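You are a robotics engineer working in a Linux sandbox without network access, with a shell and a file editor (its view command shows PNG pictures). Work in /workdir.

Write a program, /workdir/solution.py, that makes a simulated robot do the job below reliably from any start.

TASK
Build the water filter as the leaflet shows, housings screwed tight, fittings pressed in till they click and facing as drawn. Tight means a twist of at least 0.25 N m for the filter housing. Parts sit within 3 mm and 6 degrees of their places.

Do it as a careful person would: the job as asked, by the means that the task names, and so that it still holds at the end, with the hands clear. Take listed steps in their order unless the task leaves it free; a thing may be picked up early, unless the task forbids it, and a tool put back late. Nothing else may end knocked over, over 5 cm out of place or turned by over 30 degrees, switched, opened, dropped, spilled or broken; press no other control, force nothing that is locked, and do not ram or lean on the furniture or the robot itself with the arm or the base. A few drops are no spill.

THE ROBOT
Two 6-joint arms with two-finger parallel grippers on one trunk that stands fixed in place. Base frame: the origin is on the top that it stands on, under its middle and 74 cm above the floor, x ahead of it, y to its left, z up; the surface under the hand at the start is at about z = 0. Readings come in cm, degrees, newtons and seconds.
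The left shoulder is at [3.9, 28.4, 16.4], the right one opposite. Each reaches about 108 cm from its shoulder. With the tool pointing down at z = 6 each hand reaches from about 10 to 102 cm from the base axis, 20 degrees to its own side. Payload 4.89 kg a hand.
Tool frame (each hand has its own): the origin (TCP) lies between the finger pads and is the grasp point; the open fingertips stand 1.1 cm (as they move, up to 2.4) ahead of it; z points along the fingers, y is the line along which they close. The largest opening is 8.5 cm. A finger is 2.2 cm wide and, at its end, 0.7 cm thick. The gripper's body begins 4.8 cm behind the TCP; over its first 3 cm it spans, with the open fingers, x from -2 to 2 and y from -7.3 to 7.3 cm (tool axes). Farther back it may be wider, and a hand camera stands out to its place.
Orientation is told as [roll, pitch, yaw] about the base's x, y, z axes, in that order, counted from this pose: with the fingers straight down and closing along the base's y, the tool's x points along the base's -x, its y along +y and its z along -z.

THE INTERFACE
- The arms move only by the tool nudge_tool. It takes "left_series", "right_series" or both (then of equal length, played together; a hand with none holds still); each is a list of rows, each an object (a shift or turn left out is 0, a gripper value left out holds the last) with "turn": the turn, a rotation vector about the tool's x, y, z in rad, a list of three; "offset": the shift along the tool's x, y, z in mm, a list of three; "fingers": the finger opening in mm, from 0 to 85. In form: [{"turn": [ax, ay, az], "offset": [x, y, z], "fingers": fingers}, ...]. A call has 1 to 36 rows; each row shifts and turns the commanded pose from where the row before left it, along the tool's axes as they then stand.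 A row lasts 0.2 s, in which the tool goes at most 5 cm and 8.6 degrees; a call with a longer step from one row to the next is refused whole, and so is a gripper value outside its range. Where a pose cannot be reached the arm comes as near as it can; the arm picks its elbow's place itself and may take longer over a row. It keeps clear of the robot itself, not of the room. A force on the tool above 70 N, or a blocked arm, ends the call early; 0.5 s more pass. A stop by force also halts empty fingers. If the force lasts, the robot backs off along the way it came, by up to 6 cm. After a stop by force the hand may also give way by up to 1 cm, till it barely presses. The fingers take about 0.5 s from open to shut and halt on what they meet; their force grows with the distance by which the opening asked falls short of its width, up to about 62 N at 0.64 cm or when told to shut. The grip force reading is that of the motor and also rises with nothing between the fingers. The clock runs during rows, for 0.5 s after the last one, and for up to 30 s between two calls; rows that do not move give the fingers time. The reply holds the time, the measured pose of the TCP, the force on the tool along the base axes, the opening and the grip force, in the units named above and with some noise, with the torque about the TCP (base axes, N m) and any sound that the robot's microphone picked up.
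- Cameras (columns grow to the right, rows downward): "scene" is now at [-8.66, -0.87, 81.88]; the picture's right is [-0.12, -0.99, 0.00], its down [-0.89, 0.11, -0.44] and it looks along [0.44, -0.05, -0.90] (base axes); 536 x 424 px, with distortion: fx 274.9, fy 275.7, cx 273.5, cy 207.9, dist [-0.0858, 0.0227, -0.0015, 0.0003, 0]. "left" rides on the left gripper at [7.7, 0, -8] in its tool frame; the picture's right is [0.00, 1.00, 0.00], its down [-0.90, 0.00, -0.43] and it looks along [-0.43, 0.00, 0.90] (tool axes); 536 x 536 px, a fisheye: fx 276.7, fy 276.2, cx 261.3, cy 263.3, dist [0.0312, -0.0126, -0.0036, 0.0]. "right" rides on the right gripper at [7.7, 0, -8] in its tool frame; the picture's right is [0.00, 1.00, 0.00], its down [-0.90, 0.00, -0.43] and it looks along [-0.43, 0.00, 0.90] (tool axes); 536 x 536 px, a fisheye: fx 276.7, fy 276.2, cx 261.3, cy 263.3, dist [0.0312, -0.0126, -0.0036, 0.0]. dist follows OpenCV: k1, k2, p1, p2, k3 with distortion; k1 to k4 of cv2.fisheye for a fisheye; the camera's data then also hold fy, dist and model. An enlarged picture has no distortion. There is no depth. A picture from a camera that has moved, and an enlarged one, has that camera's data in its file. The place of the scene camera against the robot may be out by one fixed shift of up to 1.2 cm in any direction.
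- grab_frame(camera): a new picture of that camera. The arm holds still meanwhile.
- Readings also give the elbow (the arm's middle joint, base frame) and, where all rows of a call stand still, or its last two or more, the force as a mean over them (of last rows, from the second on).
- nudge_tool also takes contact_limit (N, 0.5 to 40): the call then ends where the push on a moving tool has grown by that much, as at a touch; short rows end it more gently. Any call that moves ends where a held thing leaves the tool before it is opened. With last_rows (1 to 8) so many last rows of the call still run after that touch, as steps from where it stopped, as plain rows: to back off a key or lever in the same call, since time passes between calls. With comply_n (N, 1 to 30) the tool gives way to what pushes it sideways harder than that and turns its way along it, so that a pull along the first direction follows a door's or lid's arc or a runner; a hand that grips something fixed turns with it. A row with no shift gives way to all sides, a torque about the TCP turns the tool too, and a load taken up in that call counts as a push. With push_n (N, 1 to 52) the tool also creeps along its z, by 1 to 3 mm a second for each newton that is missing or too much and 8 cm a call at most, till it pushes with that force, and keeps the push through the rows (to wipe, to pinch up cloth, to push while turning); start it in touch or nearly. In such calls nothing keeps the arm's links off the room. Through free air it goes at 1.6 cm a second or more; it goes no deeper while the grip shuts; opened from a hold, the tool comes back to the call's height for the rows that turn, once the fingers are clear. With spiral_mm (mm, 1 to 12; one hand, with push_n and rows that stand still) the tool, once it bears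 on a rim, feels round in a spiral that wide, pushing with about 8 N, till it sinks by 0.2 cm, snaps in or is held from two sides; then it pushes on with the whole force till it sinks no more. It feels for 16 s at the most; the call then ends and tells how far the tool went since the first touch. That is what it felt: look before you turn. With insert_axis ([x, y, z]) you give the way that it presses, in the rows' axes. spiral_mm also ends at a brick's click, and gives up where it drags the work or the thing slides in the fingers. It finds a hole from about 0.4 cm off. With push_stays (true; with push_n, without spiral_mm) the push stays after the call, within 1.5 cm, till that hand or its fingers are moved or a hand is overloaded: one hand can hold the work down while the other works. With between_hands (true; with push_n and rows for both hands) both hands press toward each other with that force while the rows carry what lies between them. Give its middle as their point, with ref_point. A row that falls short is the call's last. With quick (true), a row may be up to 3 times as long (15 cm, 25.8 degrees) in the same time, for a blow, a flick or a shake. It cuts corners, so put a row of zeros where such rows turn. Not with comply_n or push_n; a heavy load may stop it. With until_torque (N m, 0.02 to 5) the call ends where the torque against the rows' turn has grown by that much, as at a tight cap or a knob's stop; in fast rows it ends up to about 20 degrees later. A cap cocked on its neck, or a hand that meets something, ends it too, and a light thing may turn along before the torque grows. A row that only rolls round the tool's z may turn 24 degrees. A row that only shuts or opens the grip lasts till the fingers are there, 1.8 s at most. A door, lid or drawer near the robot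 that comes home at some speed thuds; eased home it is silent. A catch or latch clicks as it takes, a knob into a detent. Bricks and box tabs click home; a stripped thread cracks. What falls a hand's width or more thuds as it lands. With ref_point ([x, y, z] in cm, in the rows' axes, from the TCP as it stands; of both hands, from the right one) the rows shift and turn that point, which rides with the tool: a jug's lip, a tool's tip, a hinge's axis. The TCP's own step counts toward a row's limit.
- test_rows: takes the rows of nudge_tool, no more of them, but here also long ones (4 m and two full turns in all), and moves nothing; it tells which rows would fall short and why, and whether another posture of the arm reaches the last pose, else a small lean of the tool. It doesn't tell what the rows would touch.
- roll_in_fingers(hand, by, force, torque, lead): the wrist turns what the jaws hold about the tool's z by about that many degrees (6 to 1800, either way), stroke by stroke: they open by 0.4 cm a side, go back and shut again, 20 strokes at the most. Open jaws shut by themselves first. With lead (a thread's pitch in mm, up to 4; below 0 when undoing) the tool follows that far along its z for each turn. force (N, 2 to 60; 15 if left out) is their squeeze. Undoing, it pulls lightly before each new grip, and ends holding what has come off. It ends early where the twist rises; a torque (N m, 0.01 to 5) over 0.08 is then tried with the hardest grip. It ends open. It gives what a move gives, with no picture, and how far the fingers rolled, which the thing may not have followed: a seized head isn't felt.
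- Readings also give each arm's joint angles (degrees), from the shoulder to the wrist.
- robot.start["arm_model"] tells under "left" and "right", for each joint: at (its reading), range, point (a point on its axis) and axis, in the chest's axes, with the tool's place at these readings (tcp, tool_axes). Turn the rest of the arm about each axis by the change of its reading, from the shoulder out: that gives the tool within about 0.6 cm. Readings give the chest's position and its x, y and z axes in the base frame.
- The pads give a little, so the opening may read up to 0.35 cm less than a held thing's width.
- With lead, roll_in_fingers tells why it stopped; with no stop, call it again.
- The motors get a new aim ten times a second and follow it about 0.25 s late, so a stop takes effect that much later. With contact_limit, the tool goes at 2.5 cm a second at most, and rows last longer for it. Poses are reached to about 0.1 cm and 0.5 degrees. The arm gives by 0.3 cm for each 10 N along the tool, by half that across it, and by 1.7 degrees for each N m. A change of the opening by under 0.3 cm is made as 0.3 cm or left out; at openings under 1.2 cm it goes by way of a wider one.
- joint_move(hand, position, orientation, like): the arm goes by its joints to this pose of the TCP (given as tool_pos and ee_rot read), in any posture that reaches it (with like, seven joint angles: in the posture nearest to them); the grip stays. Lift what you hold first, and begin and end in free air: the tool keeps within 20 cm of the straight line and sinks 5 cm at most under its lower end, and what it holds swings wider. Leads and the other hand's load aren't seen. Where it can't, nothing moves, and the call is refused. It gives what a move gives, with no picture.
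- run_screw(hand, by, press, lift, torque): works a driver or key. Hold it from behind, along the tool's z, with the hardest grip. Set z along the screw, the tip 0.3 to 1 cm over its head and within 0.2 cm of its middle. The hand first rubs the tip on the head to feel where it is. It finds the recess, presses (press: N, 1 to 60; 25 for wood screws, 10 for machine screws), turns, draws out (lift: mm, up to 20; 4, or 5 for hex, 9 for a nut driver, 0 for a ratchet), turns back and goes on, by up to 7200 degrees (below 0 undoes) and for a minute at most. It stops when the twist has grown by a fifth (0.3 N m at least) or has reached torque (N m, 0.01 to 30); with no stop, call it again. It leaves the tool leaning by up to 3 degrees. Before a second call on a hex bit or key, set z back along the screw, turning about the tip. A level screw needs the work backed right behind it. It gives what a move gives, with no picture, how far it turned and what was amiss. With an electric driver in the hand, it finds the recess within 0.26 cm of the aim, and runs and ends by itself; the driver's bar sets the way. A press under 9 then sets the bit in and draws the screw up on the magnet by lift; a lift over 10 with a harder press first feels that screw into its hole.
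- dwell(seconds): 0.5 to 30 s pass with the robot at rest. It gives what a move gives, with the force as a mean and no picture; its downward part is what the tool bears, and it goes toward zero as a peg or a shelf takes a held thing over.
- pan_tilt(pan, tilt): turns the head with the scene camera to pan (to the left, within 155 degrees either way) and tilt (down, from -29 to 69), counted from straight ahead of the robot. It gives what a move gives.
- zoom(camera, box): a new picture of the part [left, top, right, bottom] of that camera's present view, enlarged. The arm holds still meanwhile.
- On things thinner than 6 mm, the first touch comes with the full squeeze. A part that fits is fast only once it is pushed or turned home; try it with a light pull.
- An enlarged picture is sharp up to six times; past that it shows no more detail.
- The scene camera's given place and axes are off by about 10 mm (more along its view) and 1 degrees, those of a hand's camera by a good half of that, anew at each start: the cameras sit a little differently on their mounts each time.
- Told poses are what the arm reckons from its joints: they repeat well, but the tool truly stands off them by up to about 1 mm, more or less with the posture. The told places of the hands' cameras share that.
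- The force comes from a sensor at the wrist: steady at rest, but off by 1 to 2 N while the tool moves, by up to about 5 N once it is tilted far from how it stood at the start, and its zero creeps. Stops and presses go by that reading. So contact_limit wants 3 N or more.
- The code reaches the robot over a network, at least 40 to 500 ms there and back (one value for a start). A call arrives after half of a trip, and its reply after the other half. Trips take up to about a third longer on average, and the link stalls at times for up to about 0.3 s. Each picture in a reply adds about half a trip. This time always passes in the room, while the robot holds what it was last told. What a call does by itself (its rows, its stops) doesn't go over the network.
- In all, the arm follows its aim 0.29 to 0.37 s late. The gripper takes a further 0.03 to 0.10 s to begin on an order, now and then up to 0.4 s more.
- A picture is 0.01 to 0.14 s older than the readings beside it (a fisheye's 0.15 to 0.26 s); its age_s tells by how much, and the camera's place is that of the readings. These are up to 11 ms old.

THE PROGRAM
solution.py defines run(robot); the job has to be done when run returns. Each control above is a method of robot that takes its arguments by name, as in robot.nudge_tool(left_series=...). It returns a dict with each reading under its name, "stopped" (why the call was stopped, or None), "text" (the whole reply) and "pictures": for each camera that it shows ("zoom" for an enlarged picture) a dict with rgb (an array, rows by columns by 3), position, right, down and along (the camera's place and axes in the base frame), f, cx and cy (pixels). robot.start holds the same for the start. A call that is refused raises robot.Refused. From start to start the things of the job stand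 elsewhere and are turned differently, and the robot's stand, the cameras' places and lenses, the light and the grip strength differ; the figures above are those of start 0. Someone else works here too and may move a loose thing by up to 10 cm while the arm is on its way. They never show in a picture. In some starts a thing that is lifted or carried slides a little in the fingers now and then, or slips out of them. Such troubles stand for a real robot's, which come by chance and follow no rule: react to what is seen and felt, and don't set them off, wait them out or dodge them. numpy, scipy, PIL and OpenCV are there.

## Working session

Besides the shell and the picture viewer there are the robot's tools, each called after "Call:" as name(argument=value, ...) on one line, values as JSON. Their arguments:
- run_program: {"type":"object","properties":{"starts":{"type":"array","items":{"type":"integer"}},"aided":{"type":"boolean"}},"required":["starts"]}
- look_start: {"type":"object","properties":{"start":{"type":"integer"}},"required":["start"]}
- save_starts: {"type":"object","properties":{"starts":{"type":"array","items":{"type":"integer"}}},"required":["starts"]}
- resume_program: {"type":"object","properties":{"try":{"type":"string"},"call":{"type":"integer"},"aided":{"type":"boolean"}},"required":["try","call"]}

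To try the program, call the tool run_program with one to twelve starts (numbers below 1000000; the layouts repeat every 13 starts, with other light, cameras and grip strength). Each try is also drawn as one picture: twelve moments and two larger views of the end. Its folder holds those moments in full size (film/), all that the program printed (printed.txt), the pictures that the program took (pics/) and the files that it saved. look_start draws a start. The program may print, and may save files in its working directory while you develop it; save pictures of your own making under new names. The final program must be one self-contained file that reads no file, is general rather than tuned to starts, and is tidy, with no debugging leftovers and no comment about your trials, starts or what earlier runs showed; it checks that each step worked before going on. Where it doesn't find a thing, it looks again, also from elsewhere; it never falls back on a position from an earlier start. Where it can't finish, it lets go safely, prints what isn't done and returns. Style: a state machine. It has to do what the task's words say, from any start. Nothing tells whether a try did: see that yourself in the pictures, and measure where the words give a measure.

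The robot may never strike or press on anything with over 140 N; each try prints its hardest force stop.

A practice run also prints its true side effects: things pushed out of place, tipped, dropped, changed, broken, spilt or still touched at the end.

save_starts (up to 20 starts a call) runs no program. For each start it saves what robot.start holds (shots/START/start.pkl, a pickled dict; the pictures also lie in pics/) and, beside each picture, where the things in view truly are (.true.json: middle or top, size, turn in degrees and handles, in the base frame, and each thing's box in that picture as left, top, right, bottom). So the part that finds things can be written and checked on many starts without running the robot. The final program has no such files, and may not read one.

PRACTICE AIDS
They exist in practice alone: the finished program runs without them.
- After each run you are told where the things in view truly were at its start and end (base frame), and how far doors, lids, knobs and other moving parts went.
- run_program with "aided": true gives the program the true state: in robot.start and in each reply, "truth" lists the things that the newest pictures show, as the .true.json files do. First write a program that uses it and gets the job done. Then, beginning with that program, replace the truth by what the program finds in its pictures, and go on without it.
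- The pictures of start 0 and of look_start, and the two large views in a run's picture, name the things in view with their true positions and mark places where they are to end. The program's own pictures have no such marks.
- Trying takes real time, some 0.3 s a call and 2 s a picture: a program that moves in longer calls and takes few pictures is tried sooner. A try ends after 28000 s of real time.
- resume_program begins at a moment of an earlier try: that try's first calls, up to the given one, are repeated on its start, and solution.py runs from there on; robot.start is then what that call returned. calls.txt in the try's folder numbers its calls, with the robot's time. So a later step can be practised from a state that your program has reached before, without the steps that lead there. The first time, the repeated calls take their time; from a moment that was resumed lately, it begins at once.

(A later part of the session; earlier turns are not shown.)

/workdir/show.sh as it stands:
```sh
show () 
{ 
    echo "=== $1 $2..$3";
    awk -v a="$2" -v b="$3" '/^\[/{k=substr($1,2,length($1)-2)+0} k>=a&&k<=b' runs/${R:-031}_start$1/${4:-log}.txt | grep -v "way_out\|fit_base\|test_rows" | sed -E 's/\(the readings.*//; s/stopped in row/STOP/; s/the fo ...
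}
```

View /workdir/v/a.png

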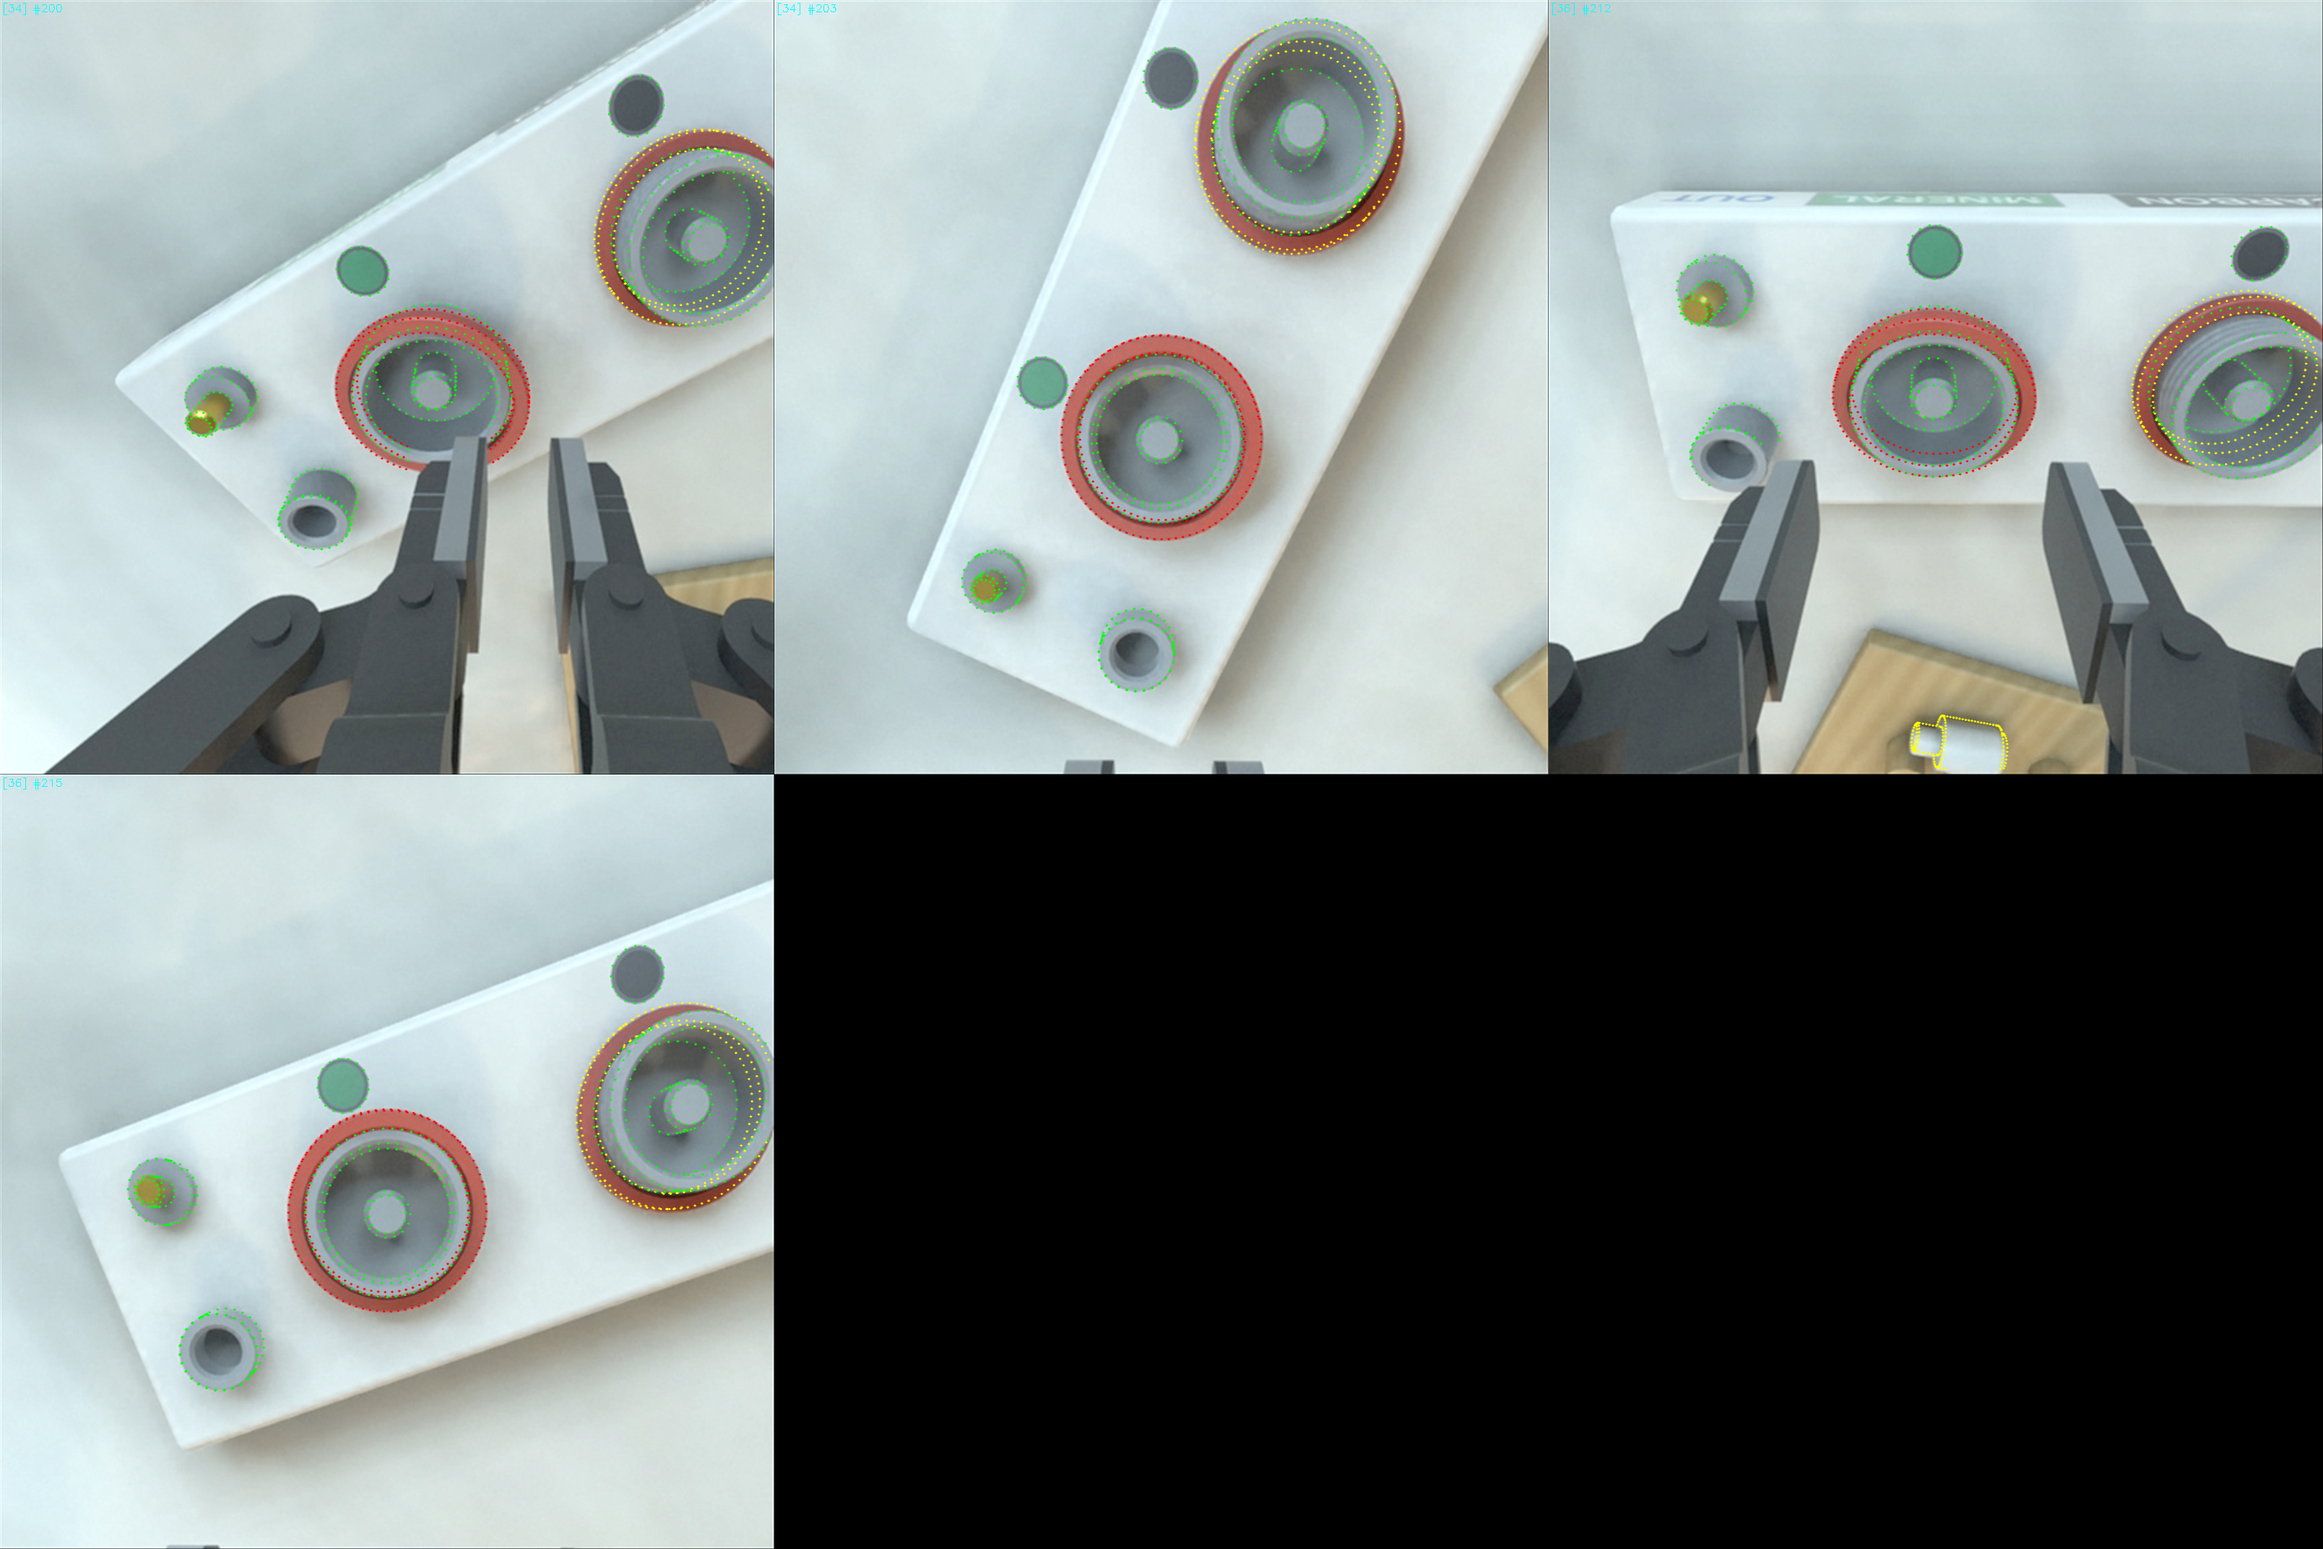

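```bash
cd /workdir; cat dbg.py; cat exp/dev.py | head -150
```

```text
# offline: rebuild views and world of a state of a run
from ov import *
import types
def load(run):
    if not os.path.isdir(run): run=sorted(glob.glob('runs/*%s'%run))[-1]
    st=pickle.load(open(run+'/start.pkl','rb')); S=pickle.load(open(run+'/states.pkl','rb')); return run,st,S
OPT=dict(tool=bool(os.environ.get('TOOL')))
def recal(run):
    f=run+'/recal.pkl'
    if not os.path.exists(f):
        S=load(run)[2]; k=[i for i,s in enumerate(S) if s['name']=='survey'][-1]; b,V=state(run,k); R={}
        for h,vs in zip(b.hands,(V[:4],V[7:11])):
            vs[3].robot_pieces=[]; base,q=calibrate(h.camera,b.world.base,vs[:3],vs[3],pad_marks(vs[3].w),vs[3].tool); R[h.side]=h.camera.fix; R['q'+h.side]=q; R['base'+h.side]=base
        pickle.dump(R,open(f,'wb'))
    return pickle.load(open(f,'rb'))
def state(run,k,when='after'):
    run,st,S=load(run); b=Builder(types.SimpleNamespace(start=st,Refused=KeyError)); w=b.world; snap=S[k][when]; seats=b.todo; b.todo=seats[len(seats)-snap['todo']:]
    w.base,w.leaflet,w.boards=snap['base'],snap['leaflet'],snap['boards']
    if w.boards: w.set_room()
    for name,T,score,seat,turned in snap['things']:
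        t=Thing(KINDS[name],T,score); t.seat=None if seat is None else seats[seat]; t.turned=turned; w.things.append(t)
    b.thing=None if snap['thing'] is None else w.things[snap['thing']]
    H={h.side:h for h in b.hands}; b.hand=H[snap['hand']]; V=[]
    for h in b.hands: h.camera.fix,h.camera.white=S[k]['after']['cams'][h.side]
    if OPT['tool'] and k>1 and int(run.split('/')[-1][:3])<=33:
        for h in b.hands: h.camera.fix=recal(run)[h.side]
    for p in S[k]['pics']:
        b.link.readings=p['readings']; f=run+'/my/%04d.jpg'%p['n']
        cam=H[p['cam']].camera if p['cam'] in H else Camera('scene',st['pictures']['scene'])
        v=View(cam,dict(p['pic'],rgb=cv2.imread(f)[...,::-1].copy()),H[p['cam']].T@H[p['cam']].mount if p['cam'] in H and (int(run.split('/')[-1][:3])>33 or OPT['tool']) else told_pose(p['pic']),b.hands[0].pieces()+b.hands[1].pieces()); v.n=p['n']; v.truth=p['readings'].get('truth')
        if p['cam'] in H: v.tool=H[p['cam']].T; v.w=H[p['cam']].width
        V.append(v)
    for h in b.hands: h.aim=h.T
    return b,V
if __name__=='__main__':
    ims=[]
    for a in sys.argv[2:]:
        b,V=state(sys.argv[1],int(a))
        for v in V:
            im=draw(v,[] if os.environ.get('RAW') else [t.body+((0,0,255) if t is b.thing else (0,255,255),) for t in b.world.things]+[(BASE,b.world.base,(0,255,0))],float(os.environ.get('S',.9)))
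            cv2.putText(im,'[%s] #%d'%(a,v.n),(3,16),0,.5,(255,255,0),1); ims.append(im)
    sheet(ims,min(len(ims),int(os.environ.get('C',3))),'v/a.png')


# ================================================================= development wrapper (not in the final file)
import pickle, time, traceback, os, functools
np.set_printoptions(suppress=True, precision=2, linewidth=200)
_LOG = open('log.txt', 'w'); _CALLS = open('detail.txt', 'w'); _S = dict(n=0, pics=[], truth=None, t=0.0, k=0)
def log(*a, detail=False):
    line = ' '.join(str(x) for x in a)
    for f in ([_CALLS] if detail else [_CALLS, _LOG]): f.write(line + '\n'); f.flush()
def showT(T): return '%s t%.1f y%.0f' % (T[:3, 3].round(2), tilt(T), np.degrees(np.arctan2(T[1, 0], T[0, 0])))
WORDS = {'gasket': 'gasket', 'white cartridge': 'white filter', 'black cartridge': 'black', 'green cartridge': 'green', 'plug': 'plug', 'housing': 'housing', 'gauge': 'gauge', 'elbow': 'elbow', 'knob': 'knob', 'collar': 'collar', 'spout': 'spout'}
def versus(kind, T):
    c = carry(T, kind.shape.centre)
    tt = [t for t in _S['truth'] or [] if WORDS[kind.name] in t['name'] and (kind.name == 'collar' or 'collar' not in t['name'])]
    if not tt: return ''
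    t = min(tt, key=lambda t: np.linalg.norm(c - t['centre']))
    return '| true %s t%s y%s err %s' % (t['centre'], t.get('tilt'), t.get('yaw'), (c - t['centre']).round(2))
def base_versus(T):
    tt = [t for t in _S['truth'] or [] if 'base' in t['name']]
    return '| true %s y%s' % (tt[0]['centre'][:2], tt[0]['yaw']) if tt else ''

_call = Link.call
def _logged(self, tool, **k):
    _S['n'] += 1
    r = _call(self, tool, **k)
    if r.get('truth'): _S['truth'] = r['truth']
    _S['t'] = r.get('time_s', _S['t'])
    side = 'left' if 'left_series' in k or k.get('camera') == 'left' else 'right'
    if tool == 'nudge_tool':
        rows = k[side + '_series']
        log('   #%d %s %s n%d %s f%s -> %s %s w%.2f g%.0f F%s M%s %s %s' % (_S['n'], tool[:5], side[0], len(rows), {a: b for a, b in k.items() if 'series' not in a and a != 'insert_axis'} or '', rows[-1].get('fingers', ''),
            r[side + '_tool_pos'], r[side + '_ee_rot'], r[side + '_grip_width'], r[side + '_grip_force'], r[side + '_force'], r[side + '_wrist_torque'], r['stopped'] or '', r.get('heard') or ''), detail=True)
        if r.get('heard'): log('      heard', r['heard'], '#%d' % _S['n'])
    elif tool == 'zoom':
        os.makedirs('my', exist_ok=True); cv2.imwrite('my/%04d.jpg' % _S['n'], r['pictures']['zoom']['rgb'][..., ::-1], [cv2.IMWRITE_JPEG_QUALITY, 97, cv2.IMWRITE_JPEG_SAMPLING_FACTOR, cv2.IMWRITE_JPEG_SAMPLING_FACTOR_444])
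        _S['pics'].append(dict(n=_S['n'], cam=k['camera'], pic={a: b for a, b in r['pictures']['zoom'].items() if a != 'rgb'}, readings={a: b for a, b in self.readings.items() if a not in ('pictures', 'text')}))
        log('   #%d zoom %s %s' % (_S['n'], k['camera'], k['box']), detail=True)
    elif tool == 'test_rows' and 'fall short' in r['text']: log('   #%d test_rows: %s' % (_S['n'], r['text'][:300]))
    return r
Link.call = _logged

def snapshot(b):
    w = b.world
    return dict(base=w.base, leaflet=w.leaflet, boards=dict(w.boards), todo=len(b.todo), n=_S['n'], hand=b.hand.side, attempts=b.attempts,
                things=[(t.kind.name, t.T, t.score, [s.name for s in assembly()].index(t.seat.name) if t.seat else None, t.turned) for t in w.things],
                thing=w.things.index(b.thing) if b.thing in w.things else None, cams={h.side: (h.camera.fix, h.camera.white) for h in b.hands})

def probe(cls, name, report):
    f = getattr(cls, name) if cls else globals()[name]
    @functools.wraps(f)
    def g(*a, **k):
        t0 = time.process_time(); r = f(*a, **k)
        text = report(r, *a, **k)
        if text: log('     ', name, text, '(%.1fs)' % (time.process_time() - t0) if time.process_time() - t0 > 2 else '')
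        return r
    setattr(cls, name, g) if cls else globals().__setitem__(name, g)

probe(None, 'calibrate', lambda r, cam, *a: '%s q%.2f base %s %s fix %s %s' % (cam.name, r[1], showT(r[0]), base_versus(r[0]), cam.fix[:3, 3].round(2), turn_vector(cam.fix[:3, :3]).round(2)))
probe(None, 'detect', lambda r, wanted, *a: '%s any=%s' % ([k.name for k in wanted] if len(wanted) < 5 else 'all', a[2:3]) + ''.join('\n          %s %.2f %s %s' % (t.kind.name, t.score, showT(t.T), versus(t.kind, t.T)) for t in r))
probe(Builder, 'review', lambda r, b, v: r and 'GONE ' + str([(t.kind.name, t.centre.round(1)) for t in r]))
probe(Builder, 'follow_base', lambda r, b, v: '%s %.2f %s %s' % (r, agreement(BASE, b.world.base, v, [t.body for t in b.world.things], reach=.08)[0], showT(b.world.base), base_versus(b.world.base)))
probe(Builder, 'measure_grip', lambda r, b, v: '%.2f d%s r%s w%.2f at %s %s' % (b.thing.kind.likeness(b.thing.T, [v], ()), (b.hand.grip @ b.move.grasp.G)[:3, 3].round(2) * 0 + (b.hand.grip - inverse(b.move.grasp.G))[:3, 3].round(2), turn_vector((b.hand.grip @ b.move.grasp.G)[:3, :3]).round(1), b.hand.width, showT(b.thing.T), versus(b.thing.kind, b.thing.T)))
probe(Planner, 'first_move', lambda r, p, *a: '%s n%d ' % (p.thing.kind.name, len(p.worked)) + ('%.2f %s w%.2f gcost%.2f lean%.0f open%.1f -> %s lean%.0f' % (r.cost, r.hand.side, r.grasp.width, r.grasp.cost, 180 - tilt(r.source @ r.grasp.G), r.opening, r.seat.name, 180 - tilt(r.target @ r.grasp.G)) if r else 'None'))
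probe(Builder, 'base_is_gone', lambda r, b: 'GONE' if r else '')
probe(Builder, 'fit_base', lambda r, b, v: '%.2f d%s' % (r[0], ((r[1] - b.world.base) @ b.seat.T)[:2, 3].round(2)))
probe(Builder, 'release', lambda r, b: 'at %s %s' % (showT(b.thing.T), 'height %.2f' % (b.thing.T - b.move.seat.frame(b.world) @ b.move.target)[2, 3]))
probe(Builder, 'swivel', lambda r, b: 'turned %.1f' % b.thing.turned)
probe(Builder, 'press', lambda r, b: 'pressed %s' % b.thing.pressed)
probe(Hand, 'way_out', lambda r, h, *a: 'n%d' % len(r))
probe(Builder, 'tighten', lambda r, b: '%s turned %.0f' % (r, b.thing.turned))
probe(Builder, 'wrench', lambda r, b: '%s %s' % (r[0].side, r[1:]))
probe(None, 'refit', lambda r, shape, T, views, slack, others=(): traceback.extract_stack(limit=3)[0].name in ('align', 'press') and 'moved %s score %.2f vis %.2f' % (((r[1] - T) @ (_S['b'].seat.T if shape is BASE else np.eye(4)))[:3, 3].round(2), r[0], agreement(shape, r[1], views, others)[1]))
_fit = fit
def fit(shape, T, views, reaches, slack, others=(), tint=None, axes=None):
    r = _fit(shape, T, views, reaches, slack, others, tint, axes)
    caller = traceback.extract_stack(limit=2)[0].name
    if caller in ('pick', 'align', 'press', 'screw'):
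        kind = [k for k in KINDS.values() if k.shape is shape]
        log('      fit in', caller, 'moved', (carry(r, shape.centre) - carry(T, shape.centre)).round(2), turn_vector(r[:3, :3] @ T[:3, :3].T).round(1), 'agree %.2f vis %.2f' % agreement(shape, r, views, others, tint),
            '%.2f %s' % (_S['b'].thing.kind.likeness(r, views, others), versus(_S['b'].thing.kind, r)) if caller in ('pick', 'screw') else '')
    return r

def run(robot):
    t0 = time.time(); state = 'overview'
    if robot.start['time_s'] > 0:
        folder, k = open('/workdir/resume.txt').read().split()
        first, now = pickle.load(open(folder + '/start.pkl', 'rb')), robot.start
        snap = pickle.load(open(folder + '/states.pkl', 'rb'))[int(k)]; state, snap = snap['next'], snap['after']
        pickle.dump(first, open('start.pkl', 'wb'))
        import types
        b = Builder(types.SimpleNamespace(start=first)); b.link.robot = robot; w = b.world; _S['n'] = snap['n']
        b.link.readings = robot.dwell(seconds=0.5); _S['n'] += 1
        w.base, w.leaflet, w.boards = snap['base'], snap['leaflet'], snap['boards']; w.set_room(); seats = b.todo; b.todo = seats[len(seats) - snap['todo']:]
        for name, T, score, seat, turned in snap['things']:
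            t = Thing(KINDS[name], T, score); t.seat = None if seat is None else seats[seat]; t.turned = turned; w.things.append(t)
        b.thing = None if snap['thing'] is None else w.things[snap['thing']]
        for h in b.hands:
            h.camera.fix, h.camera.white = snap['cams'][h.side]; h.aim = h.T
            if os.path.exists(folder + '/recal.pkl'): h.camera.fix = pickle.load(open(folder + '/recal.pkl', 'rb'))[h.side]
            if h.side == snap['hand']: b.hand = h
    else:
        pickle.dump(dict(robot.start), open('start.pkl', 'wb')); b = Builder(robot); _S['truth'] = robot.start.get('truth')
    _S['b'] = b; states = []; state = getattr(b, state); limits = dict(STOP_AT=None, MAX_TROUBLE=99, MAX_TIME=5400)
    limits.update(globals().get('DEV', {})); troubles = 0; b.link.clicked = limits.get('CLICKED', False)
    if limits.get('SHOVE'):
        real_plan, left = b.plan, [limits['SHOVE']]
        def plan():
            left[0] -= 1
            return None if left[0] >= 0 else real_plan()
        b.plan = plan
    try:
        while state:
            name, before, c0 = state.__name__, snapshot(b), time.process_time(); _S['pics'] = []
            log('[%d] %s #%d t%.0f real%.0f %s' % (len(states), name, _S['n'], _S['t'], time.time() - t0, b.seat.name if b.todo else ''))
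            try:
                state = state()
            except Trouble as trouble:
                log('  !!! TROUBLE', trouble); troubles += 1
                state = b.recover
            finally:
                states.append(dict(name=name, before=before, after=snapshot(b), pics=_S['pics'], next=state and state.__name__))
                pickle.dump(states, open('states.pkl', 'wb'))
            if name == 'inspect' and b.thing and states[-1]['pics']: log('      seen %.2f %s off %s %s' % (b.thing.score, showT(b.thing.T), str((b.thing.T - b.world.base @ b.seat.T)[:3, 3].round(2)) + ' yawerr %.1f' % b.yaw_error(b.thing.T), versus(b.thing.kind, b.thing.T)))
            if name == 'overview': log('      base', showT(b.world.base), base_versus(b.world.base)) if b.world.base is not None else 0
            if (b.todo and name == 'accept' and b.seat.name == limits['STOP_AT']) or troubles > limits['MAX_TROUBLE'] or time.time() - t0 > limits['MAX_TIME']:
                log('STOP'); break
    except Exception:
        log(traceback.format_exc()); print(traceback.format_exc()[-600:])
    log('END todo', len(b.todo), 'troubles', troubles, 't%.0f real%.0f' % (_S['t'], time.time() - t0))
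    print('END todo', len(b.todo), 'troubles', troubles, 'real %.0f' % (time.time() - t0))
```

```bash
cd /workdir; export R=042; source show.sh; show 119 184 212 detail 230
```

```text
=== 119 184..212
[184] insert #891 t1371 real2104 collar
   #892 nudge l n12 {'contact_limit': 5} f -> [40.66, -8.19, 5.81] [0.0, -0.3, 8.7] w3.26 g62 F[-0.5, -0.1, 0.0] M[0.01, -0.08, -0.01] STOP 12 (left hand): contact
[185] release #892 t1374 real2109 collar
   #893 nudge l n1  f39.6 -> [40.65, -8.19, 5.81] [0.0, -0.3, 8.7] w3.94 g0 F[-0.4, -0.5, -0.5] M[0.08, -0.07, 0.0]  
   #894 nudge l n5  f -> [40.64, -8.17, 8.76] [0.0, -0.3, 8.7] w3.94 g0 F[-0.9, -0.2, -0.9] M[0.02, -0.14, -0.03]  
      release at [40.65 -8.19  3.24] t0.1 y9 height 0.04 
[186] inspect #894 t1377 real2112 collar
   #895 zoom left [118, 144, 396, 422]
   #897 nudge l n9  f -> [49.38, -4.08, 17.24] [14.0, 24.0, 50.9] w3.94 g0 F[-1.0, 0.3, -0.7] M[-0.03, -0.09, 0.02]  
   #898 zoom left [173, 107, 352, 286]
      follow_base True 0.85 [27.94 -1.32  0.  ] t0.0 y-36 | true [28.0, -1.3] y-36.0 
      seen 0.78 [40.7  -8.19  3.18] t0.9 y-36 off [ 0.07  0.01 -0.02] yawerr 0.0 | true [40.7, -8.2, 3.7] t0 y9.0 err [ 0.    0.01 -0.04]
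[187] accept #898 t1380 real2115 collar
[188] sight #898 t1380 real2115 spout
   #900 nudge l n5  f -> [44.77, -4.12, 21.32] [0.1, 12.2, 44.7] w3.94 g0 F[0.0, 0.0, -1.0] M[0.0, 0.01, -0.01]  
   #901 zoom left [154, 90, 368, 304]
   #903 nudge l n5  f -> [41.85, -9.05, 22.1] [4.5, -5.8, 45.9] w3.94 g0 F[-0.1, -0.2, -0.7] M[0.05, -0.01, -0.02]  
   #904 zoom left [154, 88, 369, 304]
      follow_base True 0.79 [27.9  -1.31  0.  ] t0.0 y-36 | true [28.0, -1.3] y-36.0 
[189] choose #904 t1384 real2119 spout
[190] locate #904 t1384 real2119 spout
   #906 nudge l n16  f -> [48.09, 36.05, 45.95] [-0.2, 0.3, 0.3] w3.94 g0 F[-0.4, -0.3, -0.6] M[0.04, -0.06, -0.03]  
   #908 nudge r n6  f -> [42.39, -31.43, 32.13] [0.1, 11.9, 0.1] w3.26 g0 F[0.6, -0.5, 0.9] M[0.05, 0.01, 0.0]  
   #909 zoom right [141, 71, 392, 321]
   #911 nudge r n7  f -> [42.45, -19.1, 28.41] [-34.5, 8.0, -10.0] w3.26 g0 F[1.5, -1.7, 1.0] M[0.22, 0.11, -0.15]  
   #912 zoom right [142, 71, 392, 322]
      detect ['spout'] any=(False,)
          spout 0.78 [ 36.51 -28.48   1.  ] t0.0 y-90  
[191] pick #912 t1392 real2128 spout
      first_move spout n2 1.09 right w1.00 gcost0.00 lean0 open2.6 -> spout lean0 
   #913 nudge r n1  f26.0 -> [42.45, -19.1, 28.41] [-34.5, 8.1, -10.0] w2.55 g0 F[1.5, -1.4, 1.0] M[0.19, 0.12, -0.15]  
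   #915 nudge r n22  f -> [36.51, -29.02, 20.64] [0.1, -0.1, -90.5] w2.55 g0 F[0.2, 0.2, 0.1] M[-0.04, 0.01, 0.0]  
   #916 zoom right [131, 133, 407, 409]
      fit in pick moved [-0.02  0.1  -0.  ] [0.  0.1 0.8] agree 0.76 vis 0.85 0.76 
   #917 nudge r n2  f -> [36.51, -28.91, 20.64] [0.2, 0.3, -89.5] w2.55 g0 F[0.5, -1.1, -0.5] M[0.15, 0.04, 0.0]  
   #918 nudge r n11 {'contact_limit': 6} f -> [36.48, -28.92, 15.3] [0.1, 0.3, -89.5] w2.55 g0 F[0.1, -0.4, 0.3] M[0.06, 0.0, 0.0]  
   #919 nudge r n2  f -> [36.52, -28.89, 15.42] [0.2, 0.3, -89.5] w2.55 g0 F[0.3, -0.3, -0.2] M[0.04, 0.02, 0.0]  
   #920 nudge r n1  f0.0 -> [36.51, -28.89, 15.42] [0.1, 0.3, -89.5] w0.99 g62 F[0.0, -0.2, 0.2] M[0.06, 0.04, 0.0]  
   #921 nudge r n5  f -> [36.51, -28.9, 18.6] [0.1, 0.3, -89.5] w0.99 g63 F[0.3, -0.2, -0.9] M[0.02, 0.01, -0.01]  
   #922 zoom right [110, 149, 435, 474]
      measure_grip 0.66 d[ 0.02 -0.07 -0.03] r[0.2 0.8 0.2] w0.99 at [ 36.46 -28.26   4.23] t1.1 y-90  
[192] bring #922 t1408 real2140 spout
      first_move spout n2 1.04 right w1.00 gcost0.00 lean0 open1.0 -> spout lean1 
   #924 nudge r n11  f -> [40.96, -8.43, 29.55] [0.3, -0.6, -36.5] w0.99 g62 F[0.8, -0.8, -0.8] M[0.1, 0.11, -0.01]  
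   #925 zoom right [108, 149, 433, 474]
      measure_grip 0.70 d[-0.24 -0.1   0.07] r[ 0.3 -1.1  0.2] w0.99 at [40.82 -8.35 15.07] t1.7 y-37  
   #926 zoom right [151, 80, 380, 309]
[193] align #926 t1411 real2146 spout
   #927 nudge r n2  f -> [41.05, -8.58, 29.5] [0.1, 0.7, -36.0] w0.99 g63 F[0.3, 0.3, -0.7] M[-0.06, 0.03, -0.01]  
   #928 nudge r n21 {'contact_limit': 6} f -> [41.11, -8.52, 19.48] [0.2, 0.7, -36.0] w0.99 g62 F[0.5, -0.3, -0.4] M[0.03, 0.05, 0.0]  
   #929 zoom right [179, 139, 357, 317]
      measure_grip 0.64 d[ 0.04 -0.03 -0.03] r[0.3 0.8 0.2] w0.99 at [40.5  -8.05  5.12] t1.5 y-36  
      refit moved [ 0.06 -0.    0.  ] score 0.70 vis 0.10 
   #930 nudge r n2  f -> [40.95, -8.49, 19.42] [0.3, 0.0, -36.5] w0.99 g62 F[-0.4, 0.5, -0.8] M[0.23, 0.24, 0.0]  
   #931 nudge r n2  f -> [40.9, -8.49, 19.42] [0.4, -0.7, -36.1] w0.99 g63 F[-0.9, 2.4, 0.0] M[0.34, 0.28, -0.03]  
[194] insert #931 t1420 real2162 spout
   #932 nudge r n11 {'contact_limit': 5} f -> [40.9, -8.45, 18.96] [0.3, -1.3, -36.1] w0.99 g63 F[-0.2, 0.1, 1.0] M[0.11, 0.14, -0.01] STOP 6 (right hand): contact
   #933 nudge r n2 {'push_n': 20, 'spiral_mm': 4} f -> [41.21, -8.77, 18.86] [0.4, -0.7, -36.9] w0.99 g62 F[-2.6, 3.0, 5.1] M[0.24, 0.3, 0.0]  
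  !!! TROUBLE the part does not go into its seat
[195] recover #933 t1440 real2234 spout
   #934 nudge r n3  f -> [41.13, -8.74, 18.86] [0.5, -0.9, -37.0] w0.99 g62 F[-2.3, 2.8, 5.2] M[0.21, 0.18, -0.01]  
   #935 nudge r n7 {'contact_limit': 15} f -> [41.19, -8.88, 21.88] [0.4, -1.5, -37.0] w0.99 g62 F[0.5, -0.5, -0.9] M[0.06, 0.07, -0.01]  
   #936 zoom right [109, 149, 434, 474]
      measure_grip 0.65 d[-0.09 -0.02  0.01] r[ 0.2 -0.1  0.2] w0.99 at [41.17 -8.76  7.46] t1.6 y-37  
[196] bring #936 t1443 real2245 spout
      first_move spout n2 1.00 right w1.00 gcost0.00 lean2 open1.0 -> spout lean0 
   #938 nudge r n5  f -> [40.95, -8.5, 29.58] [0.0, 0.1, -36.3] w0.99 g63 F[0.4, -0.6, -1.3] M[0.08, 0.05, -0.02]  
   #939 zoom right [109, 149, 434, 474]
      measure_grip 0.73 d[ 0.03 -0.03  0.  ] r[0.3 0.6 0.2] w0.99 at [40.44 -8.17 15.18] t0.7 y-36  
   #940 zoom right [153, 82, 381, 311]
[197] align #940 t1445 real2248 spout
   #941 nudge r n2  f -> [40.95, -8.5, 29.55] [0.3, -0.3, -36.3] w0.99 g62 F[0.4, -0.2, -0.9] M[0.03, 0.04, -0.02]  
   #942 nudge r n21 {'contact_limit': 6} f -> [41.08, -8.49, 19.89] [0.3, -0.3, -36.3] w0.99 g63 F[0.3, -0.5, 0.5] M[0.06, 0.0, 0.0] STOP 21 (right hand): contact
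  !!! TROUBLE the part met something on its way down
[198] recover #942 t1452 real2256 spout
   #943 nudge r n3  f -> [41.08, -8.49, 19.89] [0.3, -0.3, -36.3] w0.99 g63 F[0.0, -0.3, 0.4] M[0.03, -0.04, 0.0]  
   #944 nudge r n7 {'contact_limit': 15} f -> [41.04, -8.5, 23.1] [0.3, -0.3, -36.3] w0.99 g63 F[0.0, -0.5, -1.0] M[0.06, -0.01, -0.01]  
   #946 nudge r n6  f -> [42.07, 5.31, 23.09] [0.6, -0.6, -36.4] w0.99 g63 F[0.0, -0.5, -0.9] M[0.06, -0.02, 0.0]  
   #947 nudge r n36 {'contact_limit': 5} f -> [42.22, 5.34, 15.31] [0.6, -0.6, -36.3] w0.99 g63 F[0.6, -0.2, 0.8] M[0.0, 0.08, 0.01] STOP 18 (right hand): contact
   #948 nudge r n1  f16.9 -> [42.22, 5.34, 15.3] [0.6, -0.6, -36.3] w1.67 g0 F[0.5, -0.2, 0.4] M[0.01, 0.04, 0.0]  
   #949 nudge r n6  f -> [42.13, 5.34, 20.29] [0.6, -0.6, -36.3] w1.67 g0 F[0.0, -0.4, 0.1] M[0.05, -0.02, -0.02]  
[199] choose #949 t1464 real2271 spout
[200] locate #949 t1464 real2271 spout
   #951 nudge r n15  f -> [48.09, -35.96, 46.03] [-0.1, 0.0, 0.0] w1.67 g0 F[-0.2, 0.1, -0.3] M[-0.02, -0.04, 0.0]  
   #953 nudge l n10  f -> [49.87, 3.99, 31.68] [0.1, 12.0, -0.2] w3.94 g0 F[-0.3, 0.1, -0.8] M[0.01, -0.01, -0.02]  
   #954 zoom left [138, 74, 385, 320]
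   #956 nudge l n7  f -> [38.34, -2.63, 30.71] [15.8, -18.2, 1.4] w3.94 g0 F[-0.3, -1.0, -0.1] M[0.12, -0.03, 0.0]  
   #957 zoom left [140, 72, 387, 319]
      detect ['spout'] any=(False,) 
      detect ['spout'] any=(True,) (2.3s)
[201] seek #957 t1473 real2282 spout
   #959 nudge l n7  f -> [49.91, 3.96, 36.57] [0.0, 12.2, 0.0] w3.94 g0 F[-0.4, -0.4, -1.0] M[0.07, -0.04, -0.04]  
   #960 zoom left [134, 68, 392, 327]
   #962 nudge l n7  f -> [32.38, -5.93, 33.44] [16.4, -18.2, 0.6] w3.94 g0 F[-0.2, -1.5, -0.7] M[0.2, -0.04, 0.02]  
   #963 zoom left [133, 67, 392, 326]
   #965 nudge l n10  f -> [39.97, 20.88, 32.46] [-28.3, -7.2, -4.1] w3.94 g0 F[-1.8, 0.4, 0.8] M[-0.01, -0.24, 0.14]  
   #966 zoom left [134, 67, 393, 326]
      detect ['spout'] any=(False,)
          spout 0.65 [40.    4.84  1.07] t90.9 y30  (3.1s)
      detect [] any=(True,) 
[202] seek #966 t1484 real2294 spout
[203] choose #966 t1484 real2294 spout
[204] locate #966 t1484 real2294 spout
   #968 nudge l n8  f -> [48.03, 35.97, 45.99] [0.2, -0.1, 0.0] w3.94 g0 F[-0.6, -0.4, -0.3] M[0.07, -0.1, -0.03]  
   #970 nudge r n12  f -> [52.35, -0.88, 23.41] [-0.2, 12.0, 0.1] w1.67 g0 F[0.0, -0.7, 0.7] M[0.07, -0.05, -0.01]  
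   #971 zoom right [142, 71, 393, 322]
   #973 nudge r n7  f -> [40.78, 5.71, 22.65] [-16.1, -17.9, -1.1] w1.67 g0 F[0.7, -0.5, -0.2] M[0.05, 0.07, -0.02]  
   #974 zoom right [141, 71, 392, 321]
   #976 nudge r n9  f -> [45.8, -11.94, 21.44] [28.3, -7.3, 4.5] w1.67 g0 F[-0.5, 0.4, -0.6] M[-0.01, -0.09, -0.06]  
   #977 zoom right [140, 71, 391, 322]
      detect ['spout'] any=(False,)
          spout 0.68 [40.1   4.78  1.2 ] t92.2 y30  
[205] pick #977 t1498 real2307 spout
      first_move spout n40 4.75 right w1.00 gcost0.83 lean32 open2.6 -> holder lean60 
   #978 nudge r n1  f26.0 -> [45.8, -11.94, 21.43] [28.3, -7.3, 4.5] w2.55 g0 F[-0.3, 0.8, -0.6] M[-0.05, -0.06, -0.05]  
   #980 nudge r n6  f -> [45.23, -6.48, 11.54] [18.8, 23.6, -31.1] w2.55 g0 F[-0.6, -0.5, 0.2] M[0.04, -0.13, -0.04]  
   #981 nudge r n5 {'contact_limit': 12} f -> [44.81, -3.16, 5.53] [-2.6, 32.2, -62.0] w2.55 g0 F[-0.2, -0.1, 0.0] M[0.01, -0.08, 0.0]  
   #982 zoom right [143, 139, 504, 500]
      fit in pick moved [-0.09 -0.02  0.  ] [-0.   0.  -0.4] agree 0.70 vis 0.72 0.70 
   #983 nudge r n2  f -> [44.71, -3.19, 5.51] [-2.6, 32.2, -62.0] w2.55 g0 F[0.0, 0.0, -0.2] M[-0.01, -0.03, 0.01]  
   #984 nudge r n7 {'contact_limit': 6} f -> [43.84, -1.8, 3.0] [-2.6, 32.2, -62.0] w2.55 g0 F[0.0, -0.3, 0.1] M[0.04, -0.04, -0.01]  
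   #985 nudge r n1  f0.0 -> [43.84, -1.8, 3.0] [-2.6, 32.1, -62.0] w0.99 g62 F[-0.1, -0.4, 0.3] M[-0.01, -0.08, -0.04]  
   #986 nudge r n5  f -> [43.87, -1.82, 6.19] [-2.6, 32.2, -62.0] w0.99 g63 F[-0.5, -0.1, -1.5] M[0.05, -0.08, -0.04]  
   #987 zoom right [136, 140, 532, 536]
      measure_grip 0.62 d[-0.11  0.04  0.17] r[-0.2 -1.1  0.1] w0.99 at [40.1   4.8   4.23] t91.1 y29  
[206] bring #987 t1513 real2319 spout
      first_move spout n6 3.26 right w1.00 gcost0.00 lean32 open1.0 -> holder lean59 
   #989 nudge r n20  f -> [35.53, -26.96, 19.85] [-0.2, -59.0, -59.7] w0.99 g63 F[1.0, -0.2, -1.2] M[-0.03, 0.05, -0.1]  
   #990 nudge r n4 {'contact_limit': 12} f -> [35.46, -26.94, 13.21] [-0.2, -58.9, -59.7] w0.99 g62 F[0.7, -0.5, -0.9] M[0.03, 0.03, -0.05]  
   #991 zoom right [137, 140, 532, 536]
      measure_grip 0.66 d[-0.06  0.04  0.16] r[-0.2 -0.8  0.1] w0.99 at [ 36.53 -28.72   5.59] t0.3 y30  
[207] align #991 t1522 real2329 spout
   #992 nudge r n2  f -> [35.48, -26.84, 13.22] [-0.2, -58.9, -59.7] w0.99 g63 F[0.4, -0.3, -1.1] M[-0.01, 0.0, -0.02]  
   #993 nudge r n5 {'contact_limit': 6} f -> [35.53, -26.87, 11.78] [0.0, -59.0, -59.9] w0.99 g63 F[1.5, 0.2, 0.6] M[-0.02, -0.03, -0.09] STOP 5 (right hand): contact
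  !!! TROUBLE the part met something on its way down
[208] recover #993 t1525 real2332 spout
   #994 nudge r n3  f -> [35.53, -26.87, 11.78] [-0.1, -59.0, -59.8] w0.99 g63 F[1.2, -0.1, -0.2] M[-0.09, -0.04, -0.09]  
   #995 nudge r n7 {'contact_limit': 15} f -> [35.48, -26.81, 15.02] [-0.2, -58.9, -59.7] w0.99 g63 F[0.9, -0.2, -1.6] M[-0.07, 0.01, -0.11]  
   #996 zoom right [136, 140, 532, 536]
      measure_grip 0.73 d[-0.07  0.    0.15] r[-0.2 -0.7  0. ] w0.99 at [ 36.51 -28.61   7.41] t0.4 y30  
[209] bring #996 t1528 real2337 spout
      first_move spout n6 3.22 right w1.00 gcost0.00 lean59 open1.0 -> holder lean59 
   #998 nudge r n2 {'contact_limit': 12} f -> [35.51, -26.79, 13.26] [-0.2, -58.9, -59.7] w0.99 g63 F[0.9, -0.3, -1.6] M[-0.08, 0.0, -0.09]  
   #999 zoom right [136, 140, 531, 536]
      measure_grip 0.74 d[-0.03  0.01  0.12] r[-0.2 -0.5  0. ] w0.99 at [ 36.52 -28.54   5.64] t0.6 y30  
[210] align #999 t1530 real2339 spout
   #1000 nudge r n5 {'contact_limit': 6} f -> [35.53, -26.84, 11.8] [0.0, -59.0, -59.8] w0.99 g62 F[1.3, -0.3, -0.1] M[-0.06, -0.07, -0.04] STOP 5 (right hand): contact
  !!! TROUBLE the part met something on its way down
[211] recover #1000 t1532 real2340 spout
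   #1001 nudge r n3  f -> [35.53, -26.83, 11.8] [-0.1, -59.0, -59.8] w0.99 g63 F[0.9, -0.8, -0.4] M[-0.06, -0.05, -0.03]  
   #1002 nudge r n7 {'contact_limit': 15} f -> [35.43, -26.8, 15.01] [-0.1, -58.9, -59.7] w0.99 g63 F[0.8, -0.3, -1.8] M[-0.1, 0.0, -0.1]  
   #1004 nudge r n13  f -> [40.6, 4.48, 22.76] [-0.2, -59.4, -59.5] w0.99 g63 F[0.7, -0.1, -1.5] M[-0.07, -0.01, -0.09]  
   #1005 nudge r n3 {'contact_limit': 12} f -> [40.66, 4.45, 14.8] [-0.1, -59.3, -59.6] w0.99 g63 F[0.8, 0.1, -1.5] M[-0.08, 0.01, -0.1]  
   #1006 nudge r n31 {'contact_limit': 5} f -> [40.69, 4.42, 7.91] [-0.1, -59.4, -59.6] w0.99 g63 F[0.5, -0.4, 0.2] M[-0.03, 0.0, -0.03] STOP 17 (right hand): contact
   #1007 nudge r n1  f16.9 -> [40.7, 4.42, 7.91] [-0.1, -59.4, -59.6] w1.63 g0 F[0.5, -0.3, -0.3] M[-0.03, -0.02, -0.03]  
   #1008 nudge r n7  f -> [38.51, 8.08, 10.47] [-0.2, -59.4, -59.5] w1.63 g0 F[0.8, -0.3, -0.6] M[-0.04, 0.0, -0.08]  
[212] choose #1008 t1550 real2357 spout
```

```bash
cd /workdir; S=0.75 C=4 python3 dbg.py 042_start119 191 192 193 195 196 2>&1 | tail -3; python3 -c "
import cv2; im=cv2.imread('v/a.png'); print(im.shape)"
```

```text
(804, 1608, 3)
```

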